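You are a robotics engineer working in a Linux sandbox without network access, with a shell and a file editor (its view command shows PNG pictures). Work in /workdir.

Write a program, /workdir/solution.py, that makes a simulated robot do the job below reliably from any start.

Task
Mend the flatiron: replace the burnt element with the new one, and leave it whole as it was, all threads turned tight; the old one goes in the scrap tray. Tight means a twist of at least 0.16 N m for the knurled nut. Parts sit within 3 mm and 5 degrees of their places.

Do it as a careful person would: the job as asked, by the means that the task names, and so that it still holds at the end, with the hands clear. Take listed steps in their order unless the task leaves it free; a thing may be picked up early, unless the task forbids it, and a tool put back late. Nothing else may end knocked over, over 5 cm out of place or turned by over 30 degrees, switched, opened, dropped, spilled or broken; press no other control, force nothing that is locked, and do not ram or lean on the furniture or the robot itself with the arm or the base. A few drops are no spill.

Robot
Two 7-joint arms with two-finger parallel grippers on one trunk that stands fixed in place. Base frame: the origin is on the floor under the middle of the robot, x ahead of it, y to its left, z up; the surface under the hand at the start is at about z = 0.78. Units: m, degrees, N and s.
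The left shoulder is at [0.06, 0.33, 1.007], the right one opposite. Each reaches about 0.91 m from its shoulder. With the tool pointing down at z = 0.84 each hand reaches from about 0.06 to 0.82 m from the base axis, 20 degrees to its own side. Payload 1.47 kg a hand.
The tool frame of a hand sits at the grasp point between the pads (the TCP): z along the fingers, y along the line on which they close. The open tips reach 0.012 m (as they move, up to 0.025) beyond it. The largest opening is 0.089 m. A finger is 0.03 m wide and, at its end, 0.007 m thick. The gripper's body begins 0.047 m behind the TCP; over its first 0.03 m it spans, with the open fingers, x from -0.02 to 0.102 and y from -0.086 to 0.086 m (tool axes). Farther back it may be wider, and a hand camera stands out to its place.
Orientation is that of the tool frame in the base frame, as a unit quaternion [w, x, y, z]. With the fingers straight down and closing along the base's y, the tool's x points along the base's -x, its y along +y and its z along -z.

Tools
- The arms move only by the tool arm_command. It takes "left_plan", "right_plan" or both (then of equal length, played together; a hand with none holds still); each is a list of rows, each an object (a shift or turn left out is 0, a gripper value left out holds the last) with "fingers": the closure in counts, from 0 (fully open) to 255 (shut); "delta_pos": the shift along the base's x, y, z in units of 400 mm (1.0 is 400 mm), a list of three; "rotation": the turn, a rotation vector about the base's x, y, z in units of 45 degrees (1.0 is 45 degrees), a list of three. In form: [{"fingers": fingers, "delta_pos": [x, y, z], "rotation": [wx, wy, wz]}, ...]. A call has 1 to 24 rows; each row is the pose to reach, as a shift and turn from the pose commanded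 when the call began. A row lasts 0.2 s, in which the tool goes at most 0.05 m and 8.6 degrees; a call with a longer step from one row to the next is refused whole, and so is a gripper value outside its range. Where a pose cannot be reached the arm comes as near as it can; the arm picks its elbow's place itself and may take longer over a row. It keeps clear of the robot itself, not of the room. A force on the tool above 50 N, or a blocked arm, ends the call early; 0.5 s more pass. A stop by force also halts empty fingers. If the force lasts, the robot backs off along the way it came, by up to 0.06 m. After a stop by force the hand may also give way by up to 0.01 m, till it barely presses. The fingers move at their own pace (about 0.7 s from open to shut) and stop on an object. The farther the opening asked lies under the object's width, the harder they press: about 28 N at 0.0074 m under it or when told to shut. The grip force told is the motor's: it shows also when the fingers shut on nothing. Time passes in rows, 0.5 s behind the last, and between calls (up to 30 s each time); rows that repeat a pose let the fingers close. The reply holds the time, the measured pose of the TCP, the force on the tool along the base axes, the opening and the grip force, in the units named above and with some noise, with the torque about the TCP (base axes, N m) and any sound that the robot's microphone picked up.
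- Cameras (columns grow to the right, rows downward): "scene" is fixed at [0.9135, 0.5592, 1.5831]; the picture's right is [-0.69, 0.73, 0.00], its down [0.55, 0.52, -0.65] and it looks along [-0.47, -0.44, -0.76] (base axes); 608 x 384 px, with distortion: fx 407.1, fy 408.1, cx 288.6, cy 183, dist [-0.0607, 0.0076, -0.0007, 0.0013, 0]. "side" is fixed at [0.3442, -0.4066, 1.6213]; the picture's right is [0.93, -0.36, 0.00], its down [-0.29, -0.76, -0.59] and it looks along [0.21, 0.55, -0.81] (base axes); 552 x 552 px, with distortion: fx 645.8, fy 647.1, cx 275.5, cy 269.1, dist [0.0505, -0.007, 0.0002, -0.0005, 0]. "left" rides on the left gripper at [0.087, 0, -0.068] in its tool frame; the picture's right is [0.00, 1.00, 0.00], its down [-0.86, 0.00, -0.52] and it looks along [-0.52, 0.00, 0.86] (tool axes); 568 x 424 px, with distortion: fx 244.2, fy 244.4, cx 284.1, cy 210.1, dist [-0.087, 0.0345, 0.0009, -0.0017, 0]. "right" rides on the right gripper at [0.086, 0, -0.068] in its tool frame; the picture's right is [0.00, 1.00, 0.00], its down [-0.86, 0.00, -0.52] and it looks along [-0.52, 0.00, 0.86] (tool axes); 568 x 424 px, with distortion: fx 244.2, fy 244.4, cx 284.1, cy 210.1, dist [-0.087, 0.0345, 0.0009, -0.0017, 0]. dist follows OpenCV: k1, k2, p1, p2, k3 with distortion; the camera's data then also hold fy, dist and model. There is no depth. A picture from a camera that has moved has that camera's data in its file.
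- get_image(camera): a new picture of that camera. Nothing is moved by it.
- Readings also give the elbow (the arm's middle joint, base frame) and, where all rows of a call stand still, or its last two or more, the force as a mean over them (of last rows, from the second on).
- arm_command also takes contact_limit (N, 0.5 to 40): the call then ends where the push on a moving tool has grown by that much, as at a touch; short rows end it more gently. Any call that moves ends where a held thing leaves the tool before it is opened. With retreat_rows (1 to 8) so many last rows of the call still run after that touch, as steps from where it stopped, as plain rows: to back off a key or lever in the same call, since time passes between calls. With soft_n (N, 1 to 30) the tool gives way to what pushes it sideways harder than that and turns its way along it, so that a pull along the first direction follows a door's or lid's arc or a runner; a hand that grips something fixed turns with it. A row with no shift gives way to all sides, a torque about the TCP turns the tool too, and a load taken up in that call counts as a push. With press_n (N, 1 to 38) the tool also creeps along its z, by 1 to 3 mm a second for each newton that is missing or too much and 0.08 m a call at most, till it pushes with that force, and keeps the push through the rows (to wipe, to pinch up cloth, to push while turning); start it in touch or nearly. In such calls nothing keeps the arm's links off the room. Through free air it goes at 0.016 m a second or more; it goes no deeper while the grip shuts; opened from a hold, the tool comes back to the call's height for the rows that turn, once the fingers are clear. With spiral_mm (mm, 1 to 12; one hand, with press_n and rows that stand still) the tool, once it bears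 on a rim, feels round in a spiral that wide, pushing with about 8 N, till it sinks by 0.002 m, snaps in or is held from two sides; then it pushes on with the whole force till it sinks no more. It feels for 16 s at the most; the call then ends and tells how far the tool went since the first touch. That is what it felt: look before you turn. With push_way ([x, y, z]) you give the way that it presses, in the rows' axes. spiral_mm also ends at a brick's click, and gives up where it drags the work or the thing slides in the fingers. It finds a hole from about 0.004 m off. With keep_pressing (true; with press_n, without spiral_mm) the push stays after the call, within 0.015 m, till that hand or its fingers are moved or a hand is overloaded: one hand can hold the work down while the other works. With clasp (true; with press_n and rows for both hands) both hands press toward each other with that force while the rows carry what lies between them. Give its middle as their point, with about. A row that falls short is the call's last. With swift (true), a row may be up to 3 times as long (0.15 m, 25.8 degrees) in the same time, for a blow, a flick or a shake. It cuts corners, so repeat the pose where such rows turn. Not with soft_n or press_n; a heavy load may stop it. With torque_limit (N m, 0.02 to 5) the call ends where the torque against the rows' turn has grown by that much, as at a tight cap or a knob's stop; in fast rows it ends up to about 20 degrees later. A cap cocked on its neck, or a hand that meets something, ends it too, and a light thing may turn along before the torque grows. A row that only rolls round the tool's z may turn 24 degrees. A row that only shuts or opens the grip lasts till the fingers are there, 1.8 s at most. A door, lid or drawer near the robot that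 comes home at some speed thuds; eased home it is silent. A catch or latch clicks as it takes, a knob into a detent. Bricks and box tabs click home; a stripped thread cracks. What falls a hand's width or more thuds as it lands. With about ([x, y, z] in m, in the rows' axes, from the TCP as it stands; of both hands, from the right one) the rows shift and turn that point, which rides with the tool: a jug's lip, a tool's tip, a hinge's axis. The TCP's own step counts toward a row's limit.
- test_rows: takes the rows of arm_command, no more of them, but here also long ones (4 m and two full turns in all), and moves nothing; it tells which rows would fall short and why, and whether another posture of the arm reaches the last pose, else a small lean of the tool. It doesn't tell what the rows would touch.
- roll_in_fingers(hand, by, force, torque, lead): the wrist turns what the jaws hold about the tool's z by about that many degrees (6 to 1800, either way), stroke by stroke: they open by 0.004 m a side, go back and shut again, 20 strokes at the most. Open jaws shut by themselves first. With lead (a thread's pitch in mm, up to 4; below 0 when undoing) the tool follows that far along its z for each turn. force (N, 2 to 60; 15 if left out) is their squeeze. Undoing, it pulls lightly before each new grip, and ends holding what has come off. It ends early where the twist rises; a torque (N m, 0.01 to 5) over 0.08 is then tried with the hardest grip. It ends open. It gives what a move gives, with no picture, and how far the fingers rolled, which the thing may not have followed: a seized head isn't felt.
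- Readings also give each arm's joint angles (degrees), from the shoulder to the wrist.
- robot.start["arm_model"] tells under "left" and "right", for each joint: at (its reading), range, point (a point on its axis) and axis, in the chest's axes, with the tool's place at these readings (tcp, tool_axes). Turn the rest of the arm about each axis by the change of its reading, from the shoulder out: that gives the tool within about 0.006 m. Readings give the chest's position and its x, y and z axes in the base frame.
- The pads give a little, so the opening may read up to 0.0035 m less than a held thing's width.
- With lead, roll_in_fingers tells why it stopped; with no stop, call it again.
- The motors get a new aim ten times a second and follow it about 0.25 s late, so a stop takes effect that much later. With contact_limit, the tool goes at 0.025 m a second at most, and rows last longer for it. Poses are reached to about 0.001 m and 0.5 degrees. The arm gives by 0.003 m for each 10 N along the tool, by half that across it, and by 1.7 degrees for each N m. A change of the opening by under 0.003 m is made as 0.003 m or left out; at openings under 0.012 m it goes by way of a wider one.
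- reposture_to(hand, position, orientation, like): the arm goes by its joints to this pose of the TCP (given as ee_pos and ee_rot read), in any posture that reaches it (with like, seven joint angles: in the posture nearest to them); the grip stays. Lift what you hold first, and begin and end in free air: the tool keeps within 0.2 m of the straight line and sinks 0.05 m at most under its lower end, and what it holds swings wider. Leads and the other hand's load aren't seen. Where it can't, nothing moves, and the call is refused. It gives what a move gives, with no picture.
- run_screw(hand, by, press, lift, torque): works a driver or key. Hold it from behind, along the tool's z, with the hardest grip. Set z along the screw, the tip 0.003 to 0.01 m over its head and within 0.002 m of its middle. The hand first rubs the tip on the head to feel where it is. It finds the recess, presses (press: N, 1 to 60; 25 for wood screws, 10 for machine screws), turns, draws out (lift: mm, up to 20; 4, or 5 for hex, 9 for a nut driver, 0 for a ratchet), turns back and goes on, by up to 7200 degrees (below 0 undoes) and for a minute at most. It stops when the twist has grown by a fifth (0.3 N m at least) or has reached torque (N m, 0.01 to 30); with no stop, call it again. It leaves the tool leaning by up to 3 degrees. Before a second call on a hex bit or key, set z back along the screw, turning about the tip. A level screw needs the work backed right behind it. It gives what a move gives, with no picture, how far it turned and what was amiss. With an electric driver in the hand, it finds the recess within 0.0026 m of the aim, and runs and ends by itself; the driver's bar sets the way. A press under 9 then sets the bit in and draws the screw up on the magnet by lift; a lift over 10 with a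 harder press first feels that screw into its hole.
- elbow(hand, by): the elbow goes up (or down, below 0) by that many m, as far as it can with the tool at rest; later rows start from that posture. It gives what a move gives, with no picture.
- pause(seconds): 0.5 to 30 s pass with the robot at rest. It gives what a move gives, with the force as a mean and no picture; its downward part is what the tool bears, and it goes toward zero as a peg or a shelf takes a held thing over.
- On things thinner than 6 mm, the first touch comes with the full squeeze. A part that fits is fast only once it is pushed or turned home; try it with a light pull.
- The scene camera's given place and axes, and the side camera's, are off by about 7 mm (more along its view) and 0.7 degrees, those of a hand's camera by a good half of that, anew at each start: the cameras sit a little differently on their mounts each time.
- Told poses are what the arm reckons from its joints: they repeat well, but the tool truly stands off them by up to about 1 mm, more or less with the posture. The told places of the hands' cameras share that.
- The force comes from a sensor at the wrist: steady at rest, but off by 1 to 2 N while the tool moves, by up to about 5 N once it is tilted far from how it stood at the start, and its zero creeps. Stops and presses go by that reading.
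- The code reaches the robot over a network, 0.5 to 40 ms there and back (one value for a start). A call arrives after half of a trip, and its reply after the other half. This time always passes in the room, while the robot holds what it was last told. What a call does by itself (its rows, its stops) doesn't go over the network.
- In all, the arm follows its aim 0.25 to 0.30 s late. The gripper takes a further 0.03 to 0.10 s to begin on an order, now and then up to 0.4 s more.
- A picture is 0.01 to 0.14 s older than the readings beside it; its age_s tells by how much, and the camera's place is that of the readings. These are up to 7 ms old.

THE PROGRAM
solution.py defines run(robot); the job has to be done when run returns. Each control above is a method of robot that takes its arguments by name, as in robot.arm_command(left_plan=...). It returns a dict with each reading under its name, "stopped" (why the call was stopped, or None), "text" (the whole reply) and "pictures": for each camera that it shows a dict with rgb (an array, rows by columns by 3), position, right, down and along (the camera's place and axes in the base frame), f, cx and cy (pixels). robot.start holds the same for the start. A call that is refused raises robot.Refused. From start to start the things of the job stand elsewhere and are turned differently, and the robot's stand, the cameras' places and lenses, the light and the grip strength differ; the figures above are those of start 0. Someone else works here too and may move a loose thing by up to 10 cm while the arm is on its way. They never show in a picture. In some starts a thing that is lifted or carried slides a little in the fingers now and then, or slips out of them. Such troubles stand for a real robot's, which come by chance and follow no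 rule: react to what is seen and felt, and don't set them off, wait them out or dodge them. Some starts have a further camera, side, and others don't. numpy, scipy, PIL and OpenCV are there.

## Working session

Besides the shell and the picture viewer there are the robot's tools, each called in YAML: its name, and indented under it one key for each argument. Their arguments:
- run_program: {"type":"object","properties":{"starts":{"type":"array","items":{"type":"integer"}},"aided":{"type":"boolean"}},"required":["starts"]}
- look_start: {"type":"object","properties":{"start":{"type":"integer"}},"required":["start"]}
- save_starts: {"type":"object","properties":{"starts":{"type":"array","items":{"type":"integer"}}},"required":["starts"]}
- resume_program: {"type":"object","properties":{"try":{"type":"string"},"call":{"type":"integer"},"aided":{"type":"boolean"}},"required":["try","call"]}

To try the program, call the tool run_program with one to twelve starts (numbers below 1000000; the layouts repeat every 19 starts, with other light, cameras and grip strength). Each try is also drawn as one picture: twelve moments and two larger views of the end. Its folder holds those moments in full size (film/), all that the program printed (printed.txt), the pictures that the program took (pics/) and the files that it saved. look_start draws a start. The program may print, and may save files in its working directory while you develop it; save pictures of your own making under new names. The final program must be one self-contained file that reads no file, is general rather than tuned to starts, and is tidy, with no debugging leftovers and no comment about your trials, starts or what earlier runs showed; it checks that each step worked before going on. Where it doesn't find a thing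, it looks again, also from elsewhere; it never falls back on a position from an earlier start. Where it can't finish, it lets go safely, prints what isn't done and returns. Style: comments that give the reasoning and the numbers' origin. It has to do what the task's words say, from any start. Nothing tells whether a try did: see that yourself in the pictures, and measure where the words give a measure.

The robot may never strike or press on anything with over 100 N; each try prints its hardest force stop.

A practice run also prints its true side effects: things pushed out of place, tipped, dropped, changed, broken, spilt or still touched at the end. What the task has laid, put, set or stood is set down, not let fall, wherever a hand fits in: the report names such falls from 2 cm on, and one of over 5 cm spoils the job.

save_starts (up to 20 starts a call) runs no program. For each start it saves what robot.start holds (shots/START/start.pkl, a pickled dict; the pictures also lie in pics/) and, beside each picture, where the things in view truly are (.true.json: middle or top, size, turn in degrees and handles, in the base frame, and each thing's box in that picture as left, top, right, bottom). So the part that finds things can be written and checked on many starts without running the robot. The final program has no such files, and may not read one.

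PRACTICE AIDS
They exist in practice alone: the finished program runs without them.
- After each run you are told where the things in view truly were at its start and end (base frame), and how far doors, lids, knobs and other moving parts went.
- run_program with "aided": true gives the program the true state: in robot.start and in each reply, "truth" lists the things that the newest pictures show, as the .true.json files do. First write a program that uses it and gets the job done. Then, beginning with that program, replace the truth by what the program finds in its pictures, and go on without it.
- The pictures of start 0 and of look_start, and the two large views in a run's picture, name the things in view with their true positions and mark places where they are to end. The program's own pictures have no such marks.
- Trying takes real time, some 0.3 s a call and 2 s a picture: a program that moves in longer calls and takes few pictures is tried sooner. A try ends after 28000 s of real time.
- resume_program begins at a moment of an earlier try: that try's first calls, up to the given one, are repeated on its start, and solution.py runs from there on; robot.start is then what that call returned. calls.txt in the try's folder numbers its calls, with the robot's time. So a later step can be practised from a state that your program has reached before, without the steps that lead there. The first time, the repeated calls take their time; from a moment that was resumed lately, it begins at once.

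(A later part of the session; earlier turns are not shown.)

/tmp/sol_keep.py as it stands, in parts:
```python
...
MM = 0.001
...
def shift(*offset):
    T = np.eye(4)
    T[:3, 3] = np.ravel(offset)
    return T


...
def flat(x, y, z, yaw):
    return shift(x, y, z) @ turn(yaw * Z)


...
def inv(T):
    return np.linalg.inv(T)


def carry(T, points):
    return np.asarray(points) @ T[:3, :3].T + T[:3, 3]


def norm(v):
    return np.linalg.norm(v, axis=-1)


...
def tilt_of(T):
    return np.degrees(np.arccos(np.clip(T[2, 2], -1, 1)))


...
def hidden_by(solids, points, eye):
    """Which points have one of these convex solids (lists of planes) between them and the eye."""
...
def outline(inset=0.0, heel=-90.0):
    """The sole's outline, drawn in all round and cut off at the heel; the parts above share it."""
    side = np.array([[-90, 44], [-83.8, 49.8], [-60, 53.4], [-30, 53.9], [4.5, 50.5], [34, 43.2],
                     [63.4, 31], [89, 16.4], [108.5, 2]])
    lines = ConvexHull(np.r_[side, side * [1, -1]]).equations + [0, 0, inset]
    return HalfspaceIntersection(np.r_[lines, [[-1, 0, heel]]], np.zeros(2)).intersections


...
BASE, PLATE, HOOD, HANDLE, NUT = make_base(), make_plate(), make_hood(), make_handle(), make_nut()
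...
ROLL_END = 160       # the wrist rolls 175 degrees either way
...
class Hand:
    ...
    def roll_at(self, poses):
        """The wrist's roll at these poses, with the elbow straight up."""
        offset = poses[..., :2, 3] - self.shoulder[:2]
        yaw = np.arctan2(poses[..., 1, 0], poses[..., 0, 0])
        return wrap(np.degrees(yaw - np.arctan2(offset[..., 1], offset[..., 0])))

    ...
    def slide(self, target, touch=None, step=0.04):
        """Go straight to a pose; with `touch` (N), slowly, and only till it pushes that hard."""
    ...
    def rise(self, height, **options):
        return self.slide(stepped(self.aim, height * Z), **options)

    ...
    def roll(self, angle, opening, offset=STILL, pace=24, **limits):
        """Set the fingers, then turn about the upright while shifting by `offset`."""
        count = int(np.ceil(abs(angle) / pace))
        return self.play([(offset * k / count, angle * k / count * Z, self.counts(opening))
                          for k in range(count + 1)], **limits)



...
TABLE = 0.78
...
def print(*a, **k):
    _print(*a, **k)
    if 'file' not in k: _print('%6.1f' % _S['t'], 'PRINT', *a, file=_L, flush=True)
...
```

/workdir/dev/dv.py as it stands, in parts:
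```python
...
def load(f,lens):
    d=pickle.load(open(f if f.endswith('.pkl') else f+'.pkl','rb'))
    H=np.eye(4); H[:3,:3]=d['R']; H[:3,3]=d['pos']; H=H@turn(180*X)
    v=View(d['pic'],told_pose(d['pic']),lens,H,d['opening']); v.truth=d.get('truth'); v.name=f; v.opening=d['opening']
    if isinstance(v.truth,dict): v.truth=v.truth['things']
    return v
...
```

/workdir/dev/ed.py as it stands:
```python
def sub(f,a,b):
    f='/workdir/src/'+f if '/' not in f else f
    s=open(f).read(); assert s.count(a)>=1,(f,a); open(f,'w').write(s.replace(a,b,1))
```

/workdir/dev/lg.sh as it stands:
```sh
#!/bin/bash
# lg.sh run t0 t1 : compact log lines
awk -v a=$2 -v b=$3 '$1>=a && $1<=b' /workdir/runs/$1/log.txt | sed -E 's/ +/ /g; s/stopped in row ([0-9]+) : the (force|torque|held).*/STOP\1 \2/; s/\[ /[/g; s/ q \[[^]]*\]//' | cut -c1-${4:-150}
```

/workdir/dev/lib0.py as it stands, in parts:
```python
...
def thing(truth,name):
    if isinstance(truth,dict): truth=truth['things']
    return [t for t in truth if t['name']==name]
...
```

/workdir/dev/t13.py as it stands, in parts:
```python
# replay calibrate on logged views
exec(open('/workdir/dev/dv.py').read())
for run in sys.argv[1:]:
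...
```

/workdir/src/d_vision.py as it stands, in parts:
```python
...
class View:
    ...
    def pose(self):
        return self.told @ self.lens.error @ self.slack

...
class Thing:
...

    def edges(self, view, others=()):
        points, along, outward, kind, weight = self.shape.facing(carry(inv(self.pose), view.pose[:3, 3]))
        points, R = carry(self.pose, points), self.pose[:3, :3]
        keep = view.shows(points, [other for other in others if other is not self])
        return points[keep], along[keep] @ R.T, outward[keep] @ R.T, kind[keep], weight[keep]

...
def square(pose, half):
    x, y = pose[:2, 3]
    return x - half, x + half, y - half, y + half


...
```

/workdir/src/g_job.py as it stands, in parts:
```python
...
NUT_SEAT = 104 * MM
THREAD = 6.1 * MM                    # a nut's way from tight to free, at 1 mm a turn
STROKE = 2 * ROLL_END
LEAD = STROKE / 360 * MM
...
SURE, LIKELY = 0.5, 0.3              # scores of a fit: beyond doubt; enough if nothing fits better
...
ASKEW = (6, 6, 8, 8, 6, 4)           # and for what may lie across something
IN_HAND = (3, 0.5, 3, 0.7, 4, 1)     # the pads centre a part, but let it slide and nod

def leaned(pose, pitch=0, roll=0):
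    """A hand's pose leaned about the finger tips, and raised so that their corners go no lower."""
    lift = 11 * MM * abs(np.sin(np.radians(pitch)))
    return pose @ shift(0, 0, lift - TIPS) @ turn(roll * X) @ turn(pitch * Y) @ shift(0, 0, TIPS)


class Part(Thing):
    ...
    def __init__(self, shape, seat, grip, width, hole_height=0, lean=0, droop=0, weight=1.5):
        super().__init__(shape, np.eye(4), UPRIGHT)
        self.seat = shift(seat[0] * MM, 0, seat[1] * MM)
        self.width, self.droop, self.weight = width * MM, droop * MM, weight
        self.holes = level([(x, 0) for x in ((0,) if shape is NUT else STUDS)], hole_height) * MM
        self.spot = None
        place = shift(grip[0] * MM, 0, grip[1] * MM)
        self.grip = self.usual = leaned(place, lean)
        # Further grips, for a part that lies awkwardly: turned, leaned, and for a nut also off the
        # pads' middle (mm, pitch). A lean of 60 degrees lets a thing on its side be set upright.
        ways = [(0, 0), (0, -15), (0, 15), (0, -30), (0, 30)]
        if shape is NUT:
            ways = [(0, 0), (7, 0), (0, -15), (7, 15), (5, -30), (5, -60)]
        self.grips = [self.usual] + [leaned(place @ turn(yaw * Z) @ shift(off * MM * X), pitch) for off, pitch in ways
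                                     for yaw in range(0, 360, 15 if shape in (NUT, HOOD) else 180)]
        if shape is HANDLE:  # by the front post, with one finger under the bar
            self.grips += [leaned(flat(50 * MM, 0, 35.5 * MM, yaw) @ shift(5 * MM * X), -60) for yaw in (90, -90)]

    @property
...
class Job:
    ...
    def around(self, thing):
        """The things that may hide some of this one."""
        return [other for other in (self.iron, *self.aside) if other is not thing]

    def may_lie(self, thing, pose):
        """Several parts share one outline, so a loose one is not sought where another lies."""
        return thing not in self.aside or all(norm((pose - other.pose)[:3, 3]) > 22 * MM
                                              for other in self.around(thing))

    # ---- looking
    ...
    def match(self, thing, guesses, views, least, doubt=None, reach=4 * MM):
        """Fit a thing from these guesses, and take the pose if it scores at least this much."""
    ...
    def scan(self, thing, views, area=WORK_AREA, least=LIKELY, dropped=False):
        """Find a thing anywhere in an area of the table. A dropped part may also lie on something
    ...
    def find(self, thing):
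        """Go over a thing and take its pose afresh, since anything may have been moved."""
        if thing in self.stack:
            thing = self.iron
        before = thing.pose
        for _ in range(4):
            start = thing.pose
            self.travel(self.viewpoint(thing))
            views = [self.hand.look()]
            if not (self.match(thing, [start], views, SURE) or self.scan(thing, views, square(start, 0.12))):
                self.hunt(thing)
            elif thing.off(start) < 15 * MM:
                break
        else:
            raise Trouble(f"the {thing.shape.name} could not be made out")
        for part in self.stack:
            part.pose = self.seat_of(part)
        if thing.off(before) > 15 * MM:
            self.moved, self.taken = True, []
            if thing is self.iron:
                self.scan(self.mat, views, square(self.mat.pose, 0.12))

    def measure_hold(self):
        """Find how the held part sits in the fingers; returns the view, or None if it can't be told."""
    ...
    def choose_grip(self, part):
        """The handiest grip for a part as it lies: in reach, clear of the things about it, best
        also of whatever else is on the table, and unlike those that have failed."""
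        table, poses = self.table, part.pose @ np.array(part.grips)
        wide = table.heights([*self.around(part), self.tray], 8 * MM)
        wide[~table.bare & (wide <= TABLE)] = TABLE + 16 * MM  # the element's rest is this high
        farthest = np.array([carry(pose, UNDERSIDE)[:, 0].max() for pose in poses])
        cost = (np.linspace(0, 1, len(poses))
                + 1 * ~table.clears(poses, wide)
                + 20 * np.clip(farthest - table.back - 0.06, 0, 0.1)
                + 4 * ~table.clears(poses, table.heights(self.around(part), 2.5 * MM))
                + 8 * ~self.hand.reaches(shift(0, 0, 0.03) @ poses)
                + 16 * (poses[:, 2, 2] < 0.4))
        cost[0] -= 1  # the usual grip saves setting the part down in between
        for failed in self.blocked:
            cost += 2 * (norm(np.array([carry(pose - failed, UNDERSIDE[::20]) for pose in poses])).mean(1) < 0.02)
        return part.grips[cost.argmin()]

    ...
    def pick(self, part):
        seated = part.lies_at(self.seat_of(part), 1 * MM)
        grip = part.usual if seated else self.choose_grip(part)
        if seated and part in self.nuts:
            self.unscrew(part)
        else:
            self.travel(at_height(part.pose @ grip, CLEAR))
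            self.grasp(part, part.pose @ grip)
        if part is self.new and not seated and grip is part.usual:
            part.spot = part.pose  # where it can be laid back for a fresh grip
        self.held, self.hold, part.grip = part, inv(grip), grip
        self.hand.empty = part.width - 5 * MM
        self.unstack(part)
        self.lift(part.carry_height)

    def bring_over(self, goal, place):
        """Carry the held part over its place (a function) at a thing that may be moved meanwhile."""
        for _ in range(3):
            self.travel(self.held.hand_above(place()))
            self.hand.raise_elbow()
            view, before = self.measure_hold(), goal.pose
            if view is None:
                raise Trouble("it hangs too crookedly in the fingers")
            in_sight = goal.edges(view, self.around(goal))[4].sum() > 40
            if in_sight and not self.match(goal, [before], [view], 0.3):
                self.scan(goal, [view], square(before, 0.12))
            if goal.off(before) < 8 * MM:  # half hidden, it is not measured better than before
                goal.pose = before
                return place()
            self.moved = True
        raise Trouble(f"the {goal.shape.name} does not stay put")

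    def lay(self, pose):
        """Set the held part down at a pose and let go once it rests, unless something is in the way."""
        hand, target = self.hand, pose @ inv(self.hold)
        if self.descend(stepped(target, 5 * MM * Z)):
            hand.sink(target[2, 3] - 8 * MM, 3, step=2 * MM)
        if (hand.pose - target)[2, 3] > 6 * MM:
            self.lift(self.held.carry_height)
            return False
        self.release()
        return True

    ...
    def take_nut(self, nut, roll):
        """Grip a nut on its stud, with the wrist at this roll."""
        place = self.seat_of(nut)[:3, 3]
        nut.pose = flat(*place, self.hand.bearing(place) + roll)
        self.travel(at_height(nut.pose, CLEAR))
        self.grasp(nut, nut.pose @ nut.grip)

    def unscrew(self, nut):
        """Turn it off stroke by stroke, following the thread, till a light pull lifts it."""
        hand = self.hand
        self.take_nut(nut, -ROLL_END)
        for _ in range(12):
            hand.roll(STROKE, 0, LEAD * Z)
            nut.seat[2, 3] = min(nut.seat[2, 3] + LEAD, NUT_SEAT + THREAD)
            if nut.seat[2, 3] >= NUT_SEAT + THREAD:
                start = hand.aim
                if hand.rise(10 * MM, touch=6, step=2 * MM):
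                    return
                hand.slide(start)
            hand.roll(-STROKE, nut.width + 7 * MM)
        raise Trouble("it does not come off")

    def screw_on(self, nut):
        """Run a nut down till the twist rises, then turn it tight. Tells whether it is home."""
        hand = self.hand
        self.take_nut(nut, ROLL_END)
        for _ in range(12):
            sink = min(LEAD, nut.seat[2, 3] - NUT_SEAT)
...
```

```bash
cd /workdir; for r in runs/019_*; do echo "== $r $(grep -c HUNT $r/log.txt)"; awk '/HUNT/{h=1} h&&/FIT/{print; h=0}' $r/log.txt | sed -E 's/ +/ /g' | cut -c1-150 | head -6; done | head -90
```

```text
== runs/019_start0 22
 165.8 FIT nut [10, 11, 12] g17 score 0.72 tone 0.81 seen 263 (487.6 335.6 781.2 | 148.1 -0.6 -0.0) ERR [-0.3 -1.4 1.2] yaw 38.1 tilt 180
 340.9 FIT nut [17, 18, 19] g17 score 0.75 tone 0.76 seen 152 (550.4 274.8 783.5 | 88.4 1.7 -0.1) ERR [-0.6 -1. -0.5] yaw -5.5 tilt 0
 441.2 FIT handle [25, 26, 27] g17 score 0.27 tone 0.68 seen 622 (542.3 -72.0 796.2 | 176.0 -0.6 90.0) ERR [135.2 -88.7 -19.9] yaw -109.3 tilt 37
 509.8 FIT handle [31, 32, 33] g17 score 0.27 tone 0.76 seen 754 (549.5 -175.4 793.3 | -92.0 -2.0 92.0) ERR [ 95.9 -215.8 -24.2] yaw -15.9 tilt 37
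 579.9 FIT handle [37, 38, 39] g17 score 0.33 tone 0.52 seen 815 (545.0 -172.8 797.1 | -92.3 -2.4 90.1) ERR [ 91.4 -212.9 -19.4] yaw -15.9 tilt 37
 646.8 FIT handle [43, 44, 45] g17 score 0.27 tone 0.82 seen 745 (551.4 -175.8 791.9 | -92.2 -2.6 90.9) ERR [ 97.7 -216. -25.1] yaw -15.5 tilt 37
== runs/019_start1 9
 161.1 FIT nut [10, 11, 12] g17 score 0.61 tone 0.38 seen 235 (686.5 350.3 793.2 | -139.9 0.2 89.4) ERR [ 0.6 -0.1 1.3] yaw 179.9 tilt 90
 192.6 FIT nut [14, 15, 16] g17 score 0.63 tone 0.43 seen 213 (686.5 350.2 792.9 | -139.4 0.2 89.6) ERR [ 0.6 -0.2 1. ] yaw -179.7 tilt 90
 226.2 FIT nut [18, 19, 20] g17 score 0.61 tone 0.41 seen 211 (678.6 359.4 793.0 | 40.6 -0.1 90.5) ERR [ 0.5 -0.2 1. ] yaw 0.7 tilt 90
 259.9 FIT nut [22, 23, 24] g17 score 0.64 tone 0.39 seen 229 (686.7 350.4 793.2 | 40.6 0.0 -89.1) ERR [ 0.8 -0.1 1.3] yaw 0.6 tilt 90
 294.3 FIT nut [26, 27, 28] g17 score 0.63 tone 0.40 seen 213 (686.3 350.3 793.2 | 40.9 0.0 -89.2) ERR [ 0.4 -0.2 1.3] yaw 0.9 tilt 90
 329.9 FIT nut [30, 31, 32] g17 score 0.60 tone 0.43 seen 211 (678.7 359.5 792.8 | 40.4 -0.1 90.8) ERR [ 0.6 -0.1 0.7] yaw 0.5 tilt 90
== runs/019_start11 11
 161.2 FIT nut [10, 11, 12] g17 score 0.87 tone 0.50 seen 31 (520.8 64.3 818.7 | 140.4 0.7 0.3) ERR [ -0.2 2.4 -69.3] yaw -126.6 tilt 0
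 186.8 FIT nut [14, 15, 16] g17 score 0.40 tone 0.85 seen 218 (514.7 3.5 796.6 | 169.2 -0.1 -89.4) ERR [-0.4 3.6 -1.3] yaw -177.9 tilt 55
 370.7 FIT nut [23, 24, 25] g13 score 0.70 tone 0.40 seen 231 (560.6 -40.8 793.5 | -74.6 -0.1 89.0) ERR [-0.2 0.6 1.6] yaw 1.5 tilt 90
 406.4 FIT nut [27, 28, 29] g13 score 0.72 tone 0.30 seen 233 (560.4 -40.7 793.3 | -75.4 -0.1 89.2) ERR [-0.4 0.8 1.4] yaw 0.7 tilt 90
 443.6 FIT nut [31, 32, 33] g15 score 0.74 tone 0.37 seen 235 (549.0 -43.7 793.5 | -75.6 0.0 -88.8) ERR [-0.2 0.8 1.7] yaw 0.4 tilt 90
 479.1 FIT nut [35, 36, 37] g13 score 0.73 tone 0.45 seen 235 (560.5 -40.9 792.9 | 104.7 0.1 -88.8) ERR [-0.3 0.6 1. ] yaw -179.3 tilt 90
== runs/019_start12 3
 164.5 FIT nut [10, 11, 12] g17 score 0.71 tone 0.80 seen 257 (584.1 285.3 782.7 | 147.1 2.7 5.5) ERR [ 0.2 -0.1 0.7] yaw 82.0 tilt 169
 310.3 FIT nut [17, 18, 19] g17 score 0.76 tone 0.73 seen 262 (517.3 169.2 785.7 | 147.6 -0.4 2.7) ERR [-0.5 -0.6 1.7] yaw 149.6 tilt 0
 413.5 FIT handle [24, 25, 26] g17 score 0.65 tone 0.29 seen 764 (492.9 108.0 793.3 | -100.5 -0.1 90.5) ERR [ 0.2 -0.4 -0. ] yaw -0.3 tilt 90
== runs/019_start13 11
 180.8 FIT nut [10, 11, 12] g17 score 0.79 tone 0.66 seen 255 (526.2 135.3 785.9 | 174.1 -1.5 0.2) ERR [1.3 0.3 1.9] yaw 154.1 tilt 0
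 326.6 FIT nut [17, 18, 19] g17 score 0.46 tone 0.62 seen 247 (655.0 342.8 790.4 | -170.5 0.6 -102.3) ERR [ 71. 140. -7.9] yaw -0.8 tilt 90
 393.1 FIT nut [23, 24, 25] g17 score 0.63 tone 0.50 seen 160 (585.5 204.7 798.0 | 9.8 -0.1 89.7) ERR [1.5 1.7 1. ] yaw 178.9 tilt 90
 416.0 FIT nut [27, 28, 29] g17 score 0.65 tone 0.63 seen 142 (590.0 180.3 797.3 | 9.8 0.1 -88.4) ERR [ 4. -10.8 0.5] yaw 178.8 tilt 90
 450.9 FIT nut [31, 32, 33] g17 score 0.78 tone 0.54 seen 61 (590.6 177.3 797.2 | 11.9 0.2 -101.8) ERR [ 4.4 -14. -1. ] yaw -178.9 tilt 90
 486.7 FIT nut [35, 36, 37] g17 score 0.76 tone 0.31 seen 52 (588.8 176.9 801.4 | 14.7 0.9 -104.0) ERR [ 2.3 -14.5 3. ] yaw -175.2 tilt 90
== runs/019_start14 3
 165.3 FIT nut [10, 11, 12] g17 score 0.82 tone 0.70 seen 265 (611.9 127.4 784.9 | -16.8 -0.7 -1.5) ERR [-0.2 -0.4 0.9] yaw 151.2 tilt 0
 302.0 FIT nut [17, 18, 19] g17 score 0.77 tone 0.73 seen 263 (654.8 108.3 782.5 | 141.0 -5.2 1.0) ERR [0.2 0. 0.5] yaw 46.0 tilt 171
 393.5 FIT handle [24, 25, 26] g17 score 0.72 tone 0.54 seen 782 (444.2 187.0 779.9 | -91.0 -0.1 -0.2) ERR [ 0.5 -0.4 -0.1] yaw -0.0 tilt 0
== runs/019_start16 8
 187.8 FIT nut [10, 11, 12] g17 score 0.79 tone 0.78 seen 228 (520.1 255.8 784.9 | 83.1 -2.8 0.3) ERR [ 0.1 -0.5 0.9] yaw 166.1 tilt 0
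 342.9 FIT nut [17, 18, 19] g17 score 0.83 tone 0.75 seen 257 (438.1 186.0 784.5 | 148.3 -0.6 0.7) ERR [ 0.2 -0. 0.5] yaw 145.3 tilt 0
 457.2 FIT handle [24, 25, 26] g17 score 0.77 tone 0.47 seen 697 (573.7 112.8 794.1 | -96.6 -0.1 -91.6) ERR [-0.4 -0.8 0.1] yaw 0.3 tilt 90
 500.3 FIT handle [28, 29, 30] g17 score 0.43 tone 0.79 seen 761 (574.0 124.4 797.9 | 83.1 -1.9 90.0) ERR [-2.4 -8.2 4.6] yaw -177.9 tilt 90
 586.1 FIT handle [34, 35, 36] g17 score 0.66 tone 0.37 seen 761 (573.6 112.5 793.1 | -95.9 0.3 -89.6) ERR [-0.6 -0.6 0.4] yaw 1.5 tilt 90
 630.7 FIT handle [38, 39, 40] g17 score 0.44 tone 0.88 seen 667 (570.0 113.5 794.5 | -96.7 -0.4 -92.4) ERR [-4.2 -0.2 -0.1] yaw -0.2 tilt 90
== runs/019_start3 3
 192.3 FIT nut [10, 11, 12] g17 score 0.64 tone 0.37 seen 252 (550.4 147.7 797.6 | -69.6 -0.0 89.8) ERR [-0.2 -0.4 1.6] yaw 179.4 tilt 90
 230.0 FIT nut [14, 15, 16] g17 score 0.59 tone 0.52 seen 208 (551.7 148.5 798.4 | 111.8 -0.9 -96.8) ERR [1.2 0.3 1.7] yaw -0.2 tilt 90
 267.4 FIT nut [18, 19, 20] g17 score 0.54 tone 0.66 seen 227 (559.6 151.1 794.6 | 109.7 -0.6 -80.1) ERR [ 9.1 3.1 -0.4] yaw -1.9 tilt 90
== runs/019_start4 10
 169.4 FIT nut [10, 11, 12] g16 score 0.52 tone 0.50 seen 50 (625.0 141.3 804.9 | -7.5 1.0 -1.1) ERR [ 1.1 -36.6 -83.1] yaw 81.5 tilt 0
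 191.2 FIT nut [14, 15, 16] g17 score 0.52 tone 0.64 seen 262 (571.0 66.2 785.6 | -6.7 -3.9 -19.3) ERR [ 1.8 -0.8 -2.8] yaw -68.3 tilt 57
 229.3 FIT nut [18, 19, 20] g17 score 0.64 tone 0.39 seen 235 (574.3 72.4 793.0 | 111.8 0.0 -89.3) ERR [0.7 0.2 1.1] yaw -0.2 tilt 90
 264.7 FIT nut [22, 23, 24] g17 score 0.65 tone 0.36 seen 233 (574.4 72.5 793.0 | 113.1 0.5 -89.3) ERR [0.9 0.1 1.1] yaw 1.6 tilt 90
 300.7 FIT nut [26, 27, 28] g17 score 0.68 tone 0.43 seen 235 (563.2 67.8 792.8 | -67.1 0.1 -88.7) ERR [0.7 0.1 0.9] yaw -179.0 tilt 90
 331.7 FIT nut [30, 31, 32] g17 score 0.65 tone 0.44 seen 235 (574.4 72.3 793.1 | -69.3 0.1 88.9) ERR [0.8 0.2 1.3] yaw 178.7 tilt 90
== runs/019_start7 27
 173.4 FIT nut [10, 11, 12] g17 score 0.79 tone 0.72 seen 262 (496.2 29.2 781.3 | -14.6 -0.7 0.8) ERR [0.1 0.2 1.3] yaw -16.6 tilt 180
 222.3 FIT nut [14, 15, 16] g17 score 0.55 tone 0.50 seen 121 (622.3 63.8 820.2 | -54.6 1.3 4.0) ERR [ 0. -0.5 -67.8] yaw 19.3 tilt 0
 253.5 FIT nut [18, 19, 20] g17 score 0.84 tone 0.50 seen 40 (623.8 64.8 807.8 | -54.7 0.7 5.9) ERR [ 1.3 0.3 -80.2] yaw 19.3 tilt 0
 275.6 FIT nut [22, 23, 24] g17 score 0.92 tone 0.50 seen 20 (623.5 65.2 807.3 | -54.6 0.8 5.9) ERR [ 1. 0.7 -80.7] yaw 19.3 tilt 0
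 297.2 FIT nut [26, 27, 28] g17 score 0.82 tone 0.50 seen 41 (623.1 64.7 807.4 | -54.5 2.2 3.7) ERR [ 0.9 0.3 -80.6] yaw 19.4 tilt 0
 320.4 FIT nut [30, 31, 32] g17 score 0.82 tone 0.50 seen 22 (622.4 65.8 807.3 | -54.2 7.3 4.3) ERR [ 0.5 0.9 -80.8] yaw 19.6 tilt 0
== runs/019_start8 9
 165.4 FIT nut [10, 11, 12] g17 score 0.61 tone 0.51 seen 233 (694.9 334.1 792.4 | 27.1 0.0 -89.4) ERR [0.2 0.4 0.4] yaw 0.2 tilt 90
 197.0 FIT nut [14, 15, 16] g17 score 0.60 tone 0.37 seen 233 (689.5 344.5 792.3 | 27.8 -0.1 88.4) ERR [0.3 0.2 0.5] yaw 0.9 tilt 90
 232.3 FIT nut [18, 19, 20] g17 score 0.61 tone 0.44 seen 235 (694.9 334.0 792.9 | -151.9 -0.0 89.4) ERR [0.1 0.3 1. ] yaw -178.9 tilt 90
 263.7 FIT nut [22, 23, 24] g17 score 0.61 tone 0.48 seen 233 (695.0 334.2 792.4 | -153.1 -0.0 88.5) ERR [0.2 0.6 0.6] yaw 179.9 tilt 90
 295.9 FIT nut [26, 27, 28] g17 score 0.60 tone 0.41 seen 233 (689.4 344.7 792.9 | 27.3 -0.1 88.8) ERR [0.2 0.4 1. ] yaw 0.4 tilt 90
 328.3 FIT nut [30, 31, 32] g17 score 0.60 tone 0.45 seen 235 (694.9 333.9 792.9 | 26.5 -0.1 -89.5) ERR [0.2 0.3 1. ] yaw -0.7 tilt 90
== runs/019_start9 5
 164.7 FIT nut [10, 11, 12] g17 score 0.79 tone 0.74 seen 262 (643.0 106.4 784.8 | 150.9 2.6 -0.2) ERR [-0.3 0.6 0.8] yaw -21.1 tilt 180
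 311.7 FIT nut [17, 18, 19] g17 score 0.68 tone 0.71 seen 191 (548.0 219.6 819.2 | 19.9 0.8 -0.7) ERR [ 0. -0.3 1.2] yaw 131.9 tilt 0
 335.9 FIT nut [21, 22, 23] g17 score 0.70 tone 0.65 seen 207 (548.0 219.7 819.2 | 19.9 -0.2 -1.3) ERR [-0.1 -0.2 1.2] yaw 131.9 tilt 0
 357.7 FIT nut [25, 26, 27] g17 score 0.72 tone 0.47 seen 192 (547.9 219.8 818.9 | 19.9 -0.6 0.4) ERR [-0.2 -0.3 0.9] yaw 131.9 tilt 0
 467.4 FIT handle [32, 33, 34] g17 score 0.59 tone 0.76 seen 773 (617.7 319.2 781.8 | 110.9 2.0 -1.1) ERR [ 0. 1.2 -0.9] yaw -0.0 tilt 2
```

```bash
cd /workdir; dev/lg.sh 019_start16 440 510 170 | head -70
```

```text
 441.5 . (598.1 111.0 863.6 | -100.0 0.1 -28.2) lag [-0.1 0.1 -0.1] F [-0.6 0.5 -1.1] tz 0.03 op 24.0 28.2 
 442.8 . (598.4 110.9 864.0 | -100.0 0.1 -28.2) lag [0.2 -0. 0.3] F [-0.2 0.5 0. ] tz 0.04 op 55.2 0.0 
 442.8 PRINT handle: INJECTED
 442.8 RELEASE
 443.8 . (598.1 111.0 894.0 | -100.0 0.0 -28.1) lag [-0.1 0.1 0.3] F [-0.4 0.3 -0.2] tz 0.01 op 55.2 0.1 
 444.9 . (578.1 118.7 950.7 | -100.0 0.0 -28.1) lag [0.3 -0.5 0.7] F [-0.2 0.3 -0.1] tz 0.02 op 55.2 0.0 
 444.9 RELEASE
 444.9 HUNT handle
 445.9 . (566.8 123.8 985.6 | -100.0 0.0 -28.1) lag [0.1 0.1 0.6] F [-0.3 0.8 -0.1] tz 0.05 op 55.2 0.1 
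 447.8 . (564.3 117.3 989.9 | -162.9 -0.0 0.2) lag [0.3 0.2 -0.1] F [-0.8 0.3 -0.3] tz 0.0 op 55.2 0.0 
 448.9 . (564.0 117.1 989.9 | -162.8 -0.0 0.1) lag [-0. 0. -0.1] F [-0.4 0.4 -0.4] tz 0.0 op 55.2 0.1 
 448.9 look 24
 452.0 . (563.8 116.9 990.1 | -42.8 0.0 0.1) lag [-0.2 -0.2 0.1] F [-0.5 0.6 -0.4] tz -0.01 op 55.2 0.0 
 453.0 . (563.8 117.0 990.0 | -42.9 0.0 -0.0) lag [-0.2 -0.1 0. ] F [-0.7 0.5 -0.5] tz -0.01 op 55.2 0.1 
 453.0 look 25
 456.2 . (564.2 117.0 989.8 | 77.0 0.2 -0.0) lag [0.2 -0.1 -0.2] F [-0.5 0.3 -0.3] tz 0.0 op 55.2 0.0 
 457.2 . (564.2 117.0 989.8 | 77.0 0.2 -0.0) lag [0.2 -0.1 -0.2] F [-0.3 0.2 -0.6] tz 0.0 op 55.2 0.1 
 457.2 look 26
 457.2 FIT handle [24, 25, 26] g17 score 0.77 tone 0.47 seen 697 (573.7 112.8 794.1 | -96.6 -0.1 -91.6) ERR [-0.4 -0.8 0.1] yaw 0.3 tilt 90
 457.2 FIND handle
 457.2 GRIP 11 (50.0 -16.7 32.5 | 90.0 -60.0 0.0) -> (600.7 59.4 810.0 | -6.7 31.6 -0.1)
 470.5 . (601.2 59.0 985.5 | -6.7 0.2 0.1) lag [0.5 -0.4 0.5] F [-0.9 0.2 -0.2] tz 0.0 op 55.2 0.2 
 471.6 . (601.1 59.5 949.9 | -6.5 0.2 0.1) lag [0.4 0.1 -0.1] F [-0.6 0.6 -0.2] tz 0.0 op 55.2 0.0 
 472.6 . (601.1 59.5 950.2 | -6.5 0.2 0.1) lag [0.4 0.1 0.2] F [-0.4 0.8 0. ] tz 0.0 op 55.2 0.0 
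 472.6 look 27
 472.6 FIT handle [27] g1 score 0.67 tone 0.21 seen 277 (573.9 112.7 792.8 | -96.8 1.1 -91.4) ERR [-0.3 -1. -0.9] yaw 1.3 tilt 90
 472.6 PICK handle
 472.6 GRIP 11 (50.0 -16.7 32.5 | 90.0 -60.0 0.0) -> (600.6 58.9 807.7 | -6.2 31.4 1.2)
 474.2 . (601.1 59.8 985.6 | -6.5 0.1 0.1) lag [0.4 0.4 0.6] F [-0.3 0.5 0.2] tz -0.01 op 55.2 0.1 
 475.8 . (539.7 88.7 985.1 | -6.3 31.0 1.2) lag [-0.1 -0.7 0.1] F [-1. 0.2 -0.5] tz 0.0 op 55.2 0.0 
 476.9 . (550.8 83.8 949.9 | -6.2 31.4 1.2) lag [0.2 -0.2 -0.1] F [-0.3 0.6 -0.5] tz 0.03 op 55.2 0.1 
 476.9 GRASP handle
 481.5 . (577.6 69.9 857.1 | -6.2 31.3 1.2) lag [0.2 -0.6 0.6] F [-0.4 0.4 -0.3] tz 0.02 op 55.2 0.1 
 483.0 . (582.6 68.0 837.7 | -6.2 31.3 1.2) lag [-0.1 0.2 -0. ] F [-0.2 0.6 -0.3] tz 0.04 op 55.2 0.0 
 484.2 . (585.4 66.3 830.8 | -6.2 31.1 1.3) lag [-15.2 7.4 23.1] F [-0.6 0.6 -0.1] tz 0.03 op 55.2 0.0 left hand out of reach, approached as far as the arm can: row 3 (ro
 484.2 PRINT handle: the fingers did not get round it
 484.2 RELEASE
 485.1 . (583.4 66.9 849.9 | -6.1 31.0 1.2) lag [-17.2 8. 12.2] F [-0.3 0.3 -2.3] tz 0.02 op 55.2 0.0 left hand out of reach, approached as far as the arm can: row 1 (row
 486.7 . (533.4 92.4 962.4 | -6.1 31.0 1.2) lag [-17.2 8.4 12.4] F [-0.3 0.3 0.1] tz 0.01 op 55.2 0.0 
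 486.7 HUNT handle
 487.6 . (522.4 97.8 997.7 | -6.1 30.9 1.2) lag [-17.4 8.4 12.7] F [-0.3 0.5 0.1] tz 0.03 op 55.2 0.1 
 490.9 . (574.1 112.6 990.5 | -133.0 -0.1 -0.2) lag [0.2 -0.1 0.5] F [-0.3 0. -0.3] tz 0.0 op 55.2 0.1 
 492.0 . (574.2 112.8 990.4 | -132.9 -0.1 -0.2) lag [0.3 0.1 0.4] F [-0.2 0. -0.2] tz 0.0 op 55.2 0.1 
 492.0 look 28
 495.1 . (574.1 112.6 990.1 | -12.9 0.2 -0.0) lag [0.2 -0.1 0.1] F [-0.3 0.5 -0.6] tz -0.01 op 55.2 0.0 
 496.1 . (574.1 112.7 990.2 | -13.0 0.2 -0.0) lag [0.2 -0. 0.2] F [-0.5 0.5 -0.6] tz 0.0 op 55.2 0.1 
 496.1 look 29
 499.2 . (573.7 112.9 989.8 | 107.0 -0.0 0.2) lag [-0.2 0.2 -0.2] F [-0.9 0.9 -0.5] tz 0.0 op 55.2 0.1 
 500.3 . (573.7 112.9 989.8 | 106.8 -0.0 0.2) lag [-0.2 0.2 -0.2] F [-0.7 0.7 -0.7] tz -0.01 op 55.2 0.0 
 500.3 look 30
 500.3 FIT handle [28, 29, 30] g17 score 0.43 tone 0.79 seen 761 (574.0 124.4 797.9 | 83.1 -1.9 90.0) ERR [-2.4 -8.2 4.6] yaw -177.9 tilt 90
```

```bash
cd /workdir; grep -h "out of reach" runs/019_*/log.txt runs/018_*/log.txt runs/017_*/log.txt | sed -E 's/ +/ /g' | cut -c1-260 | head -20; grep -h -A3 "484.2 " runs/019_start16/log.txt | head -3 | cut -c1-400; grep -n GRIP runs/019_start16/log.txt | sed -E 's/ +/ /g' | cut -c1-140; python3 - <<'P'
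import pickle
st=pickle.load(open('/workdir/runs/010_start16/start.pkl','rb'))
m=st['arm_model']['left']
for k,v in m.items(): print(k,v)
P
```

```text
 484.2 . (585.4 66.3 830.8 | -6.2 31.1 1.3) lag [-15.2 7.4 23.1] F [-0.6 0.6 -0.1] tz 0.03 op 55.2 0.0 q [21 9 20] left hand out of reach, approached as far as the arm can: row 3 (row 3: the arm is stretched; short by 0.006 m and 0.0 degrees)
 485.1 . (583.4 66.9 849.9 | -6.1 31.0 1.2) lag [-17.2 8. 12.2] F [-0.3 0.3 -2.3] tz 0.02 op 55.2 0.0 q [21 10 20] left hand out of reach, approached as far as the arm can: row 1 (row 1: the arm is stretched; short by 0.01 m and 0.0 degrees)
 570.3 . (590.4 63.2 821.9 | -6.3 29.2 3.0) lag [-7.8 4.5 16.5] F [-0.9 0.5 -0.3] tz 0.0 op 55.2 0.1 q [23 5 19] left hand out of reach, approached as far as the arm can: row 4 (row 4: the arm is stretched; short by 0.006 m and 0.0 degrees)
 613.2 . (591.8 63.4 829.2 | -6.2 29.7 0.6) lag [-8.5 4.3 20.8] F [-0.5 0.2 -0.4] tz 0.01 op 55.2 0.0 q [21 9 20] left hand out of reach, approached as far as the arm can: row 3 (row 3: the arm is stretched; short by 0.005 m and 0.0 degrees)
 700.6 . (587.1 66.1 829.6 | -6.2 30.9 0.7) lag [-13.5 7.1 21.4] F [-0.2 0.1 -0.3] tz 0.0 op 55.2 0.0 q [21 8 19] left hand out of reach, approached as far as the arm can: row 3 (row 3: the arm is stretched; short by 0.006 m and 0.0 degrees)
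 701.5 . (584.8 67.1 849.4 | -6.2 30.9 0.7) lag [-15.8 8.1 11.2] F [-0.6 0.4 0.1] tz 0.01 op 55.2 0.2 q [21 8 20] left hand out of reach, approached as far as the arm can: row 1 (row 1: the arm is stretched; short by 0.011 m and 0.0 degrees)
 786.5 . (577.0 67.6 826.3 | -4.2 31.8 6.2) lag [-19.5 9.5 25.9] F [-0.1 0.9 -0.6] tz 0.06 op 55.2 0.0 q [24 5 20] left hand out of reach, approached as far as the arm can: row 2 (row 2: the arm is stretched; short by 0.005 m and 0.0 degrees)
 834.2 . (598.8 59.8 809.4 | -6.4 28.4 0.3) lag [ -1.2 0.7 -29.3] F [ 0.1 -0.2 2.1] tz -0.03 op 26.0 27.9 q [22 6 19] left hand out of reach, approached as far as the arm can: row 1 (row 1: the arm is stretched; short by 0.005 m and 0.0 degrees)
 484.2          . (585.4 66.3 830.8 | -6.2 31.1 1.3) lag [-15.2   7.4  23.1] F [-0.6  0.6 -0.1] tz 0.03 op 55.2 0.0 q [21  9 20]  left hand out of reach, approached as far as the arm can: row 3 (row 3: the arm is stretched; short by 0.006 m and 0.0 degrees)
 484.2 PRINT handle: the fingers did not get round it
 484.2    RELEASE
99: 187.8 GRIP 73 (13.5 0.0 29.5 | 0.0 15.0 0.0) -> (521.6 268.6 813.4 | 83.1 15.0 0.0)
107: 196.0 GRIP 73 (13.5 0.0 29.5 | 0.0 15.0 0.0) -> (521.7 268.3 813.4 | 83.1 15.0 0.0)
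196: 342.9 GRIP 75 (11.7 6.7 29.5 | 30.0 15.0 -0.0) -> (424.8 186.4 813.4 | 178.3 15.0 0.0)
204: 358.2 GRIP 75 (11.7 6.7 29.5 | 30.0 15.0 -0.0) -> (425.3 186.6 813.4 | 178.3 15.0 0.0)
278: 457.2 GRIP 11 (50.0 -16.7 32.5 | 90.0 -60.0 0.0) -> (600.7 59.4 810.0 | -6.7 31.6 -0.1)
285: 472.6 GRIP 11 (50.0 -16.7 32.5 | 90.0 -60.0 0.0) -> (600.6 58.9 807.7 | -6.2 31.4 1.2)
317: 522.1 GRIP 11 (50.0 -16.7 32.5 | 90.0 -60.0 0.0) -> (597.7 59.3 809.1 | -7.8 29.3 0.8)
324: 558.4 GRIP 11 (50.0 -16.7 32.5 | 90.0 -60.0 0.0) -> (598.2 58.7 805.4 | -6.2 29.2 3.2)
349: 586.1 GRIP 11 (50.0 -16.7 32.5 | 90.0 -60.0 0.0) -> (600.7 59.3 809.7 | -5.7 29.6 0.4)
356: 601.7 GRIP 11 (50.0 -16.7 32.5 | 90.0 -60.0 0.0) -> (600.3 59.1 808.4 | -6.3 29.8 0.6)
388: 652.3 GRIP 11 (50.0 -16.7 32.5 | 90.0 -60.0 0.0) -> (601.0 59.3 809.7 | -6.3 31.1 0.2)
395: 689.1 GRIP 11 (50.0 -16.7 32.5 | 90.0 -60.0 0.0) -> (600.6 59.0 808.2 | -6.3 31.0 0.9)
427: 738.5 GRIP 11 (50.0 -16.7 32.5 | 90.0 -60.0 0.0) -> (595.9 60.1 809.9 | -7.0 31.5 -0.3)
434: 774.6 GRIP 11 (50.0 -16.7 32.5 | 90.0 -60.0 0.0) -> (596.5 58.1 800.4 | -4.4 31.8 6.2)
459: 802.5 GRIP 11 (50.0 -16.7 32.5 | 90.0 -60.0 0.0) -> (600.7 59.4 809.5 | -4.6 28.7 0.9)
466: 819.3 GRIP 11 (50.0 -16.7 32.5 | 90.0 -60.0 0.0) -> (600.0 59.1 808.7 | -6.4 28.7 0.2)
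at [73.61, -37.9, -38.94, 114.4, -22.9, 96.22, -141.54]
range [[-175.0, 175.0], [-116.0, 118.0], [-175.0, 175.0], [-3.0, 181.0], [-175.0, 175.0], [-95.0, 178.0], [-175.0, 175.0]]
point [[0.06, 0.33, 0.0], [0.06, 0.33, 0.0], [0.0092, 0.5027, 0.2312], [0.05, 0.4811, 0.2563], [0.3292, 0.2978, 0.3646], [0.3292, 0.2978, 0.3646], [0.3888, 0.2505, 0.2677]]
axis [[0.0, 0.0, -1.0], [0.9594, 0.2822, 0.0], [0.1734, -0.5894, -0.7891], [0.6062, 0.6953, -0.3861], [-0.7785, 0.6181, -0.1091], [0.6218, 0.7832, 0.0007], [-0.0011, 0.0, 1.0]]
slides [False, False, False, False, False, False, False]
tcp [0.389, 0.2505, 0.1179]
tool_axes [[-1.0, -0.0002, -0.0011], [-0.0002, 1.0, 0.0], [0.0011, 0.0, -1.0]]
```

```bash
cd /workdir; cp -r src dev/src_019; cat > /tmp/e1.py <<'P'
import sys; sys.path.insert(0,'/workdir/dev')
from ed import sub
g='g_job.py'
sub(g,'''            self.grips += [leaned(flat(50 * MM, 0, 35.5 * MM, yaw) @ shift(5 * MM * X), -60) for yaw in (90, -90)]
''','''            self.grips += [leaned(flat(50 * MM, 0, 35.5 * MM, yaw) @ shift(5 * MM * X), pitch)
                           for pitch in (-60, -70) for yaw in (90, -90)]

    @property
    def on_edge(self):
        return self.shape is NUT and tilt_of(self.pose) > 15

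    def grips_as_it_lies(self):
        """A nut that leans or stands on its rim is taken like a flat one, across its level diameter."""
        if not self.on_edge:
            return self.grips
        (x, y), low, _ = self.extent(self.pose)
        stand = flat(x, y, max(low, TABLE), np.degrees(np.arctan2(*self.pose[1::-1, 2])))
        return [inv(self.pose) @ stand @ grip for grip in self.grips if abs(grip[0, 1]) < 0.01]
''')
sub('d_vision.py','''    def edges(self, view, others=()):''','''    def extent(self, pose):
        """Its middle as seen from above, and its lowest and highest point, at this pose."""
        corners = carry(pose, self.shape.corners)
        low, high = corners.min(axis=0), corners.max(axis=0)
        return (low + high)[:2] / 2, low[2], high[2]

    def hides(self, points, eye):
        back = inv(self.pose)
        return hidden_by(self.shape.solids, carry(back, points), carry(back, eye))

    def edges(self, view, others=()):''')
sub(g,'''        """Several parts share one outline, so a loose one is not sought where another lies."""
        return thing not in self.aside or all(norm((pose - other.pose)[:3, 3]) > 22 * MM
                                              for other in self.around(thing))
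''','''        """A loose part is not sought inside another thing, nor in its place: several share one outline."""
        middle, _, high = thing.extent(pose)
        top = np.r_[middle, high]
        return thing not in self.aside or not any(
            norm((pose - other.pose)[:3, 3]) < 22 * MM or other.hides([top], top + Z)[0]
            for other in self.around(thing))
''')
sub(g,'''            if not (self.match(thing, [start], views, SURE) or self.scan(thing, views, square(start, 0.12))):
''','''            doubt = thing.doubt if tilt_of(start) < 20 else JUST_SEEN
            if not (self.match(thing, [start], views, SURE, doubt) or self.scan(thing, views, square(start, 0.12))):
''')
sub(g,'''IN_HAND = (3''','''JUST_SEEN = (1, 1, 1, 0.5, 0.5, 0.5)  # one view adds little to three, for what has fallen over
IN_HAND = (3''')
sub(g,'''        table, poses = self.table, part.pose @ np.array(part.grips)
''','''        table, grips = self.table, part.grips_as_it_lies()
        poses = part.pose @ np.array(grips)
''')
sub(g,'''        return part.grips[cost.argmin()]''','''        return grips[cost.argmin()]''')
sub(g,'''        self.held, self.hold, part.grip = part, inv(grip), grip
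''','''        if part.on_edge:  # set down with the hand leaned over halfway, it falls flat
            grip = leaned(part.usual, -50 if abs(grip[2, 2]) < 0.65 else 0)
        self.held, self.hold, part.grip = part, inv(grip), grip
''')
sub(g,'''    def lay(self, pose):
        """Set the held part down at a pose and let go once it rests, unless something is in the way."""''','''    def lay(self, pose, leeway=6 * MM):
        """Set the held part down at a pose and let go once it rests, unless something is in the way."""''')
sub(g,'''        if (hand.pose - target)[2, 3] > 6 * MM:''','''        if (hand.pose - target)[2, 3] > leeway:''')
sub(g,'''            self.measure_hold()
            if self.lay(part.spot):
                return
''','''            if part.grip is part.usual:
                self.measure_hold()
            if self.lay(part.spot, (6 + 4 * attempt) * MM):  # held up twice, it rather hangs lower than thought
                return
''')
sub(g,'''        self.take_nut(nut, -ROLL_END)
        for _ in range(12):
            hand.roll(STROKE, 0, LEAD * Z)
            nut.seat[2, 3] = min(nut.seat[2, 3] + LEAD, NUT_SEAT + THREAD)
            if nut.seat[2, 3] >= NUT_SEAT + THREAD:
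                start = hand.aim
                if hand.rise(10 * MM, touch=6, step=2 * MM):
                    return
                hand.slide(start)
            hand.roll(-STROKE, nut.width + 7 * MM)
''','''        self.take_nut(nut, -ROLL_END)
        binds = False
        for _ in range(13):
            if binds or nut.seat[2, 3] >= NUT_SEAT + THREAD:
                start = hand.aim
                if hand.rise(10 * MM, touch=6, step=2 * MM):
                    nut.seat[2, 3] = NUT_SEAT + THREAD
                    return
                hand.slide(start)
            back = -ROLL_END - hand.roll_at(hand.aim)
            if back < -10:
                hand.roll(back, nut.width + 7 * MM)
            # Only a tight nut gets the full twist: one that binds farther up would turn the iron.
            limit = {"torque_limit": 0.12} if nut.seat[2, 3] > NUT_SEAT else {}
            binds = not hand.roll(STROKE, 0, LEAD * Z, **limit)
            nut.seat[2, 3] = min(nut.seat[2, 3] + LEAD * (not binds), NUT_SEAT + THREAD)
''')
P
python3 /tmp/e1.py; ./build.sh; awk '/UNSCREW/{f=1} /PARK/{f=0} f' runs/018_start205/log.txt | sed -E 's/ +/ /g; s/ q \[[^]]*\]//' | cut -c1-150 | head -30
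```

```text
1552 lines
 77.1 UNSCREW nut
 78.8 . (662.2 89.7 985.4 | -80.2 -0.1 -0.2) lag [-0.1 -0.1 0.4] F [ 0.2 0. -0.1] tz 0.01 op 55.0 0.1 
 81.5 . (653.6 139.4 985.2 | -177.8 0.1 0.1) lag [-0.2 0.3 0.2] F [ 0. -0.1 -0.1] tz 0.01 op 55.0 0.1 
 82.6 . (654.0 139.0 950.1 | -177.7 0.0 -0.0) lag [ 0.2 -0.1 0.1] F [-0.4 0.2 0. ] tz 0.0 op 55.0 0.1 
 82.6 GRASP nut
 84.7 . (653.7 139.1 915.6 | -177.7 0.0 -0.0) lag [-0.1 0. 0.1] F [-0.1 0.1 0. ] tz 0.01 op 55.0 0.0 
 86.0 . (653.8 138.7 915.9 | -177.7 0.1 0.1) lag [-0. -0.4 0.4] F [ 0.4 -1.7 0.2] tz -0.01 op 25.6 27.7 
 89.6 . (653.7 138.9 916.9 | 142.2 0.4 -0.0) lag [-0.1 -0.2 0.5] F [-0.5 -0.1 -0.2] tz 0.04 op 25.6 28.1 
 93.5 . (653.9 139.4 916.7 | -177.8 0.0 -0.0) lag [0.1 0.3 0.3] F [-0.3 0.1 -0.3] tz 0.01 op 32.6 0.1 
 97.2 . (653.8 138.9 917.6 | 142.1 0.3 0.0) lag [-0. -0.2 0.3] F [-0.4 0. 0.1] tz 0.04 op 25.9 28.3 
 100.9 . (653.7 138.3 918.1 | -178.1 0.2 -0.2) lag [-0.1 -0.8 0.8] F [-0.1 -0.1 0.1] tz 0.01 op 32.6 0.0 
 104.6 . (653.8 138.8 918.0 | 142.3 0.2 -0.1) lag [-0. -0.3 -0.2] F [-0.2 0.5 -0.3] tz 0.02 op 25.9 27.7 
 108.3 . (653.8 138.6 918.5 | -178.1 0.2 -0.2) lag [-0. -0.5 0.3] F [-0.1 0.1 0. ] tz 0.01 op 32.6 0.1 
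 112.1 . (653.8 139.0 919.2 | 142.3 0.2 -0.1) lag [-0. -0.1 0.1] F [-0.3 0.3 0. ] tz -0.01 op 25.9 27.8 
 115.8 . (654.2 139.5 919.2 | -178.1 0.2 0.0) lag [0.4 0.4 0.1] F [-0.1 -0.1 -0.4] tz 0.01 op 32.6 0.1 
 119.5 . (654.0 138.8 920.3 | 142.2 0.1 0.1) lag [ 0.2 -0.3 0.4] F [ 0.1 0.4 -0.1] tz 0.02 op 25.6 28.7 
 123.2 . (653.7 138.3 920.3 | -177.9 0.2 -0.1) lag [-0.1 -0.8 0.4] F [ 0.2 0.1 -0.1] tz 0.01 op 32.6 0.0 
 127.0 . (653.9 139.0 921.2 | 142.1 0.2 -0.1) lag [ 0.1 -0.1 0.4] F [ 0.2 0.4 -0.3] tz -0.01 op 25.0 28.0 
 130.7 . (654.0 140.0 921.1 | -177.9 0.2 0.0) lag [0.2 0.9 0.3] F [-0.1 0.6 0.1] tz 0.01 op 33.3 0.1 
 134.4 . (653.7 139.2 921.9 | 142.2 0.0 0.1) lag [-0.1 0.1 0.2] F [-0.2 0.2 -0.1] tz 0.01 op 25.0 27.8 
 136.4 . (653.4 138.8 931.7 | 142.2 0.0 0.1) lag [-0.4 -0.3 -0. ] F [ 0.1 0.3 -0.9] tz 0.01 op 25.0 27.6 
 137.9 . (654.1 139.2 949.8 | 142.2 0.0 0.1) lag [0.3 0.1 0.3] F [-0.1 0.2 -0.8] tz 0.0 op 25.0 28.2 
 167.8 UNSCREW nut
 169.5 . (662.2 89.7 985.7 | -80.2 -0.1 -0.1) lag [-0.1 -0.1 0.7] F [-0.1 0.1 -0.4] tz 0.01 op 55.0 0.0 
 172.3 . (667.1 42.6 985.3 | 174.4 0.2 -0.0) lag [0.2 0.1 0.3] F [-0.4 -0.1 -0.3] tz 0.01 op 55.0 0.1 
 173.4 . (670.3 41.0 949.6 | 174.5 0.1 -0.0) lag [-0.2 0.2 -0.4] F [-0.2 -0.1 -0.3] tz 0.0 op 55.0 0.0 
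 173.4 GRASP nut
 175.5 . (670.8 41.2 915.8 | 174.5 0.1 -0.0) lag [0.3 0.4 0.4] F [-0.3 0. -0.2] tz 0.0 op 55.0 0.1 
 177.3 . (670.9 40.2 915.9 | 174.4 0.1 0.1) lag [ 0.4 -0.6 0.5] F [-0.3 -2.3 0. ] tz -0.02 op 25.3 27.8 
 180.8 . (670.8 40.5 916.4 | 134.8 0.1 -0.0) lag [ 0.3 -0.3 0.1] F [-0.6 0. -0.2] tz 0.01 op 25.0 27.8 
```

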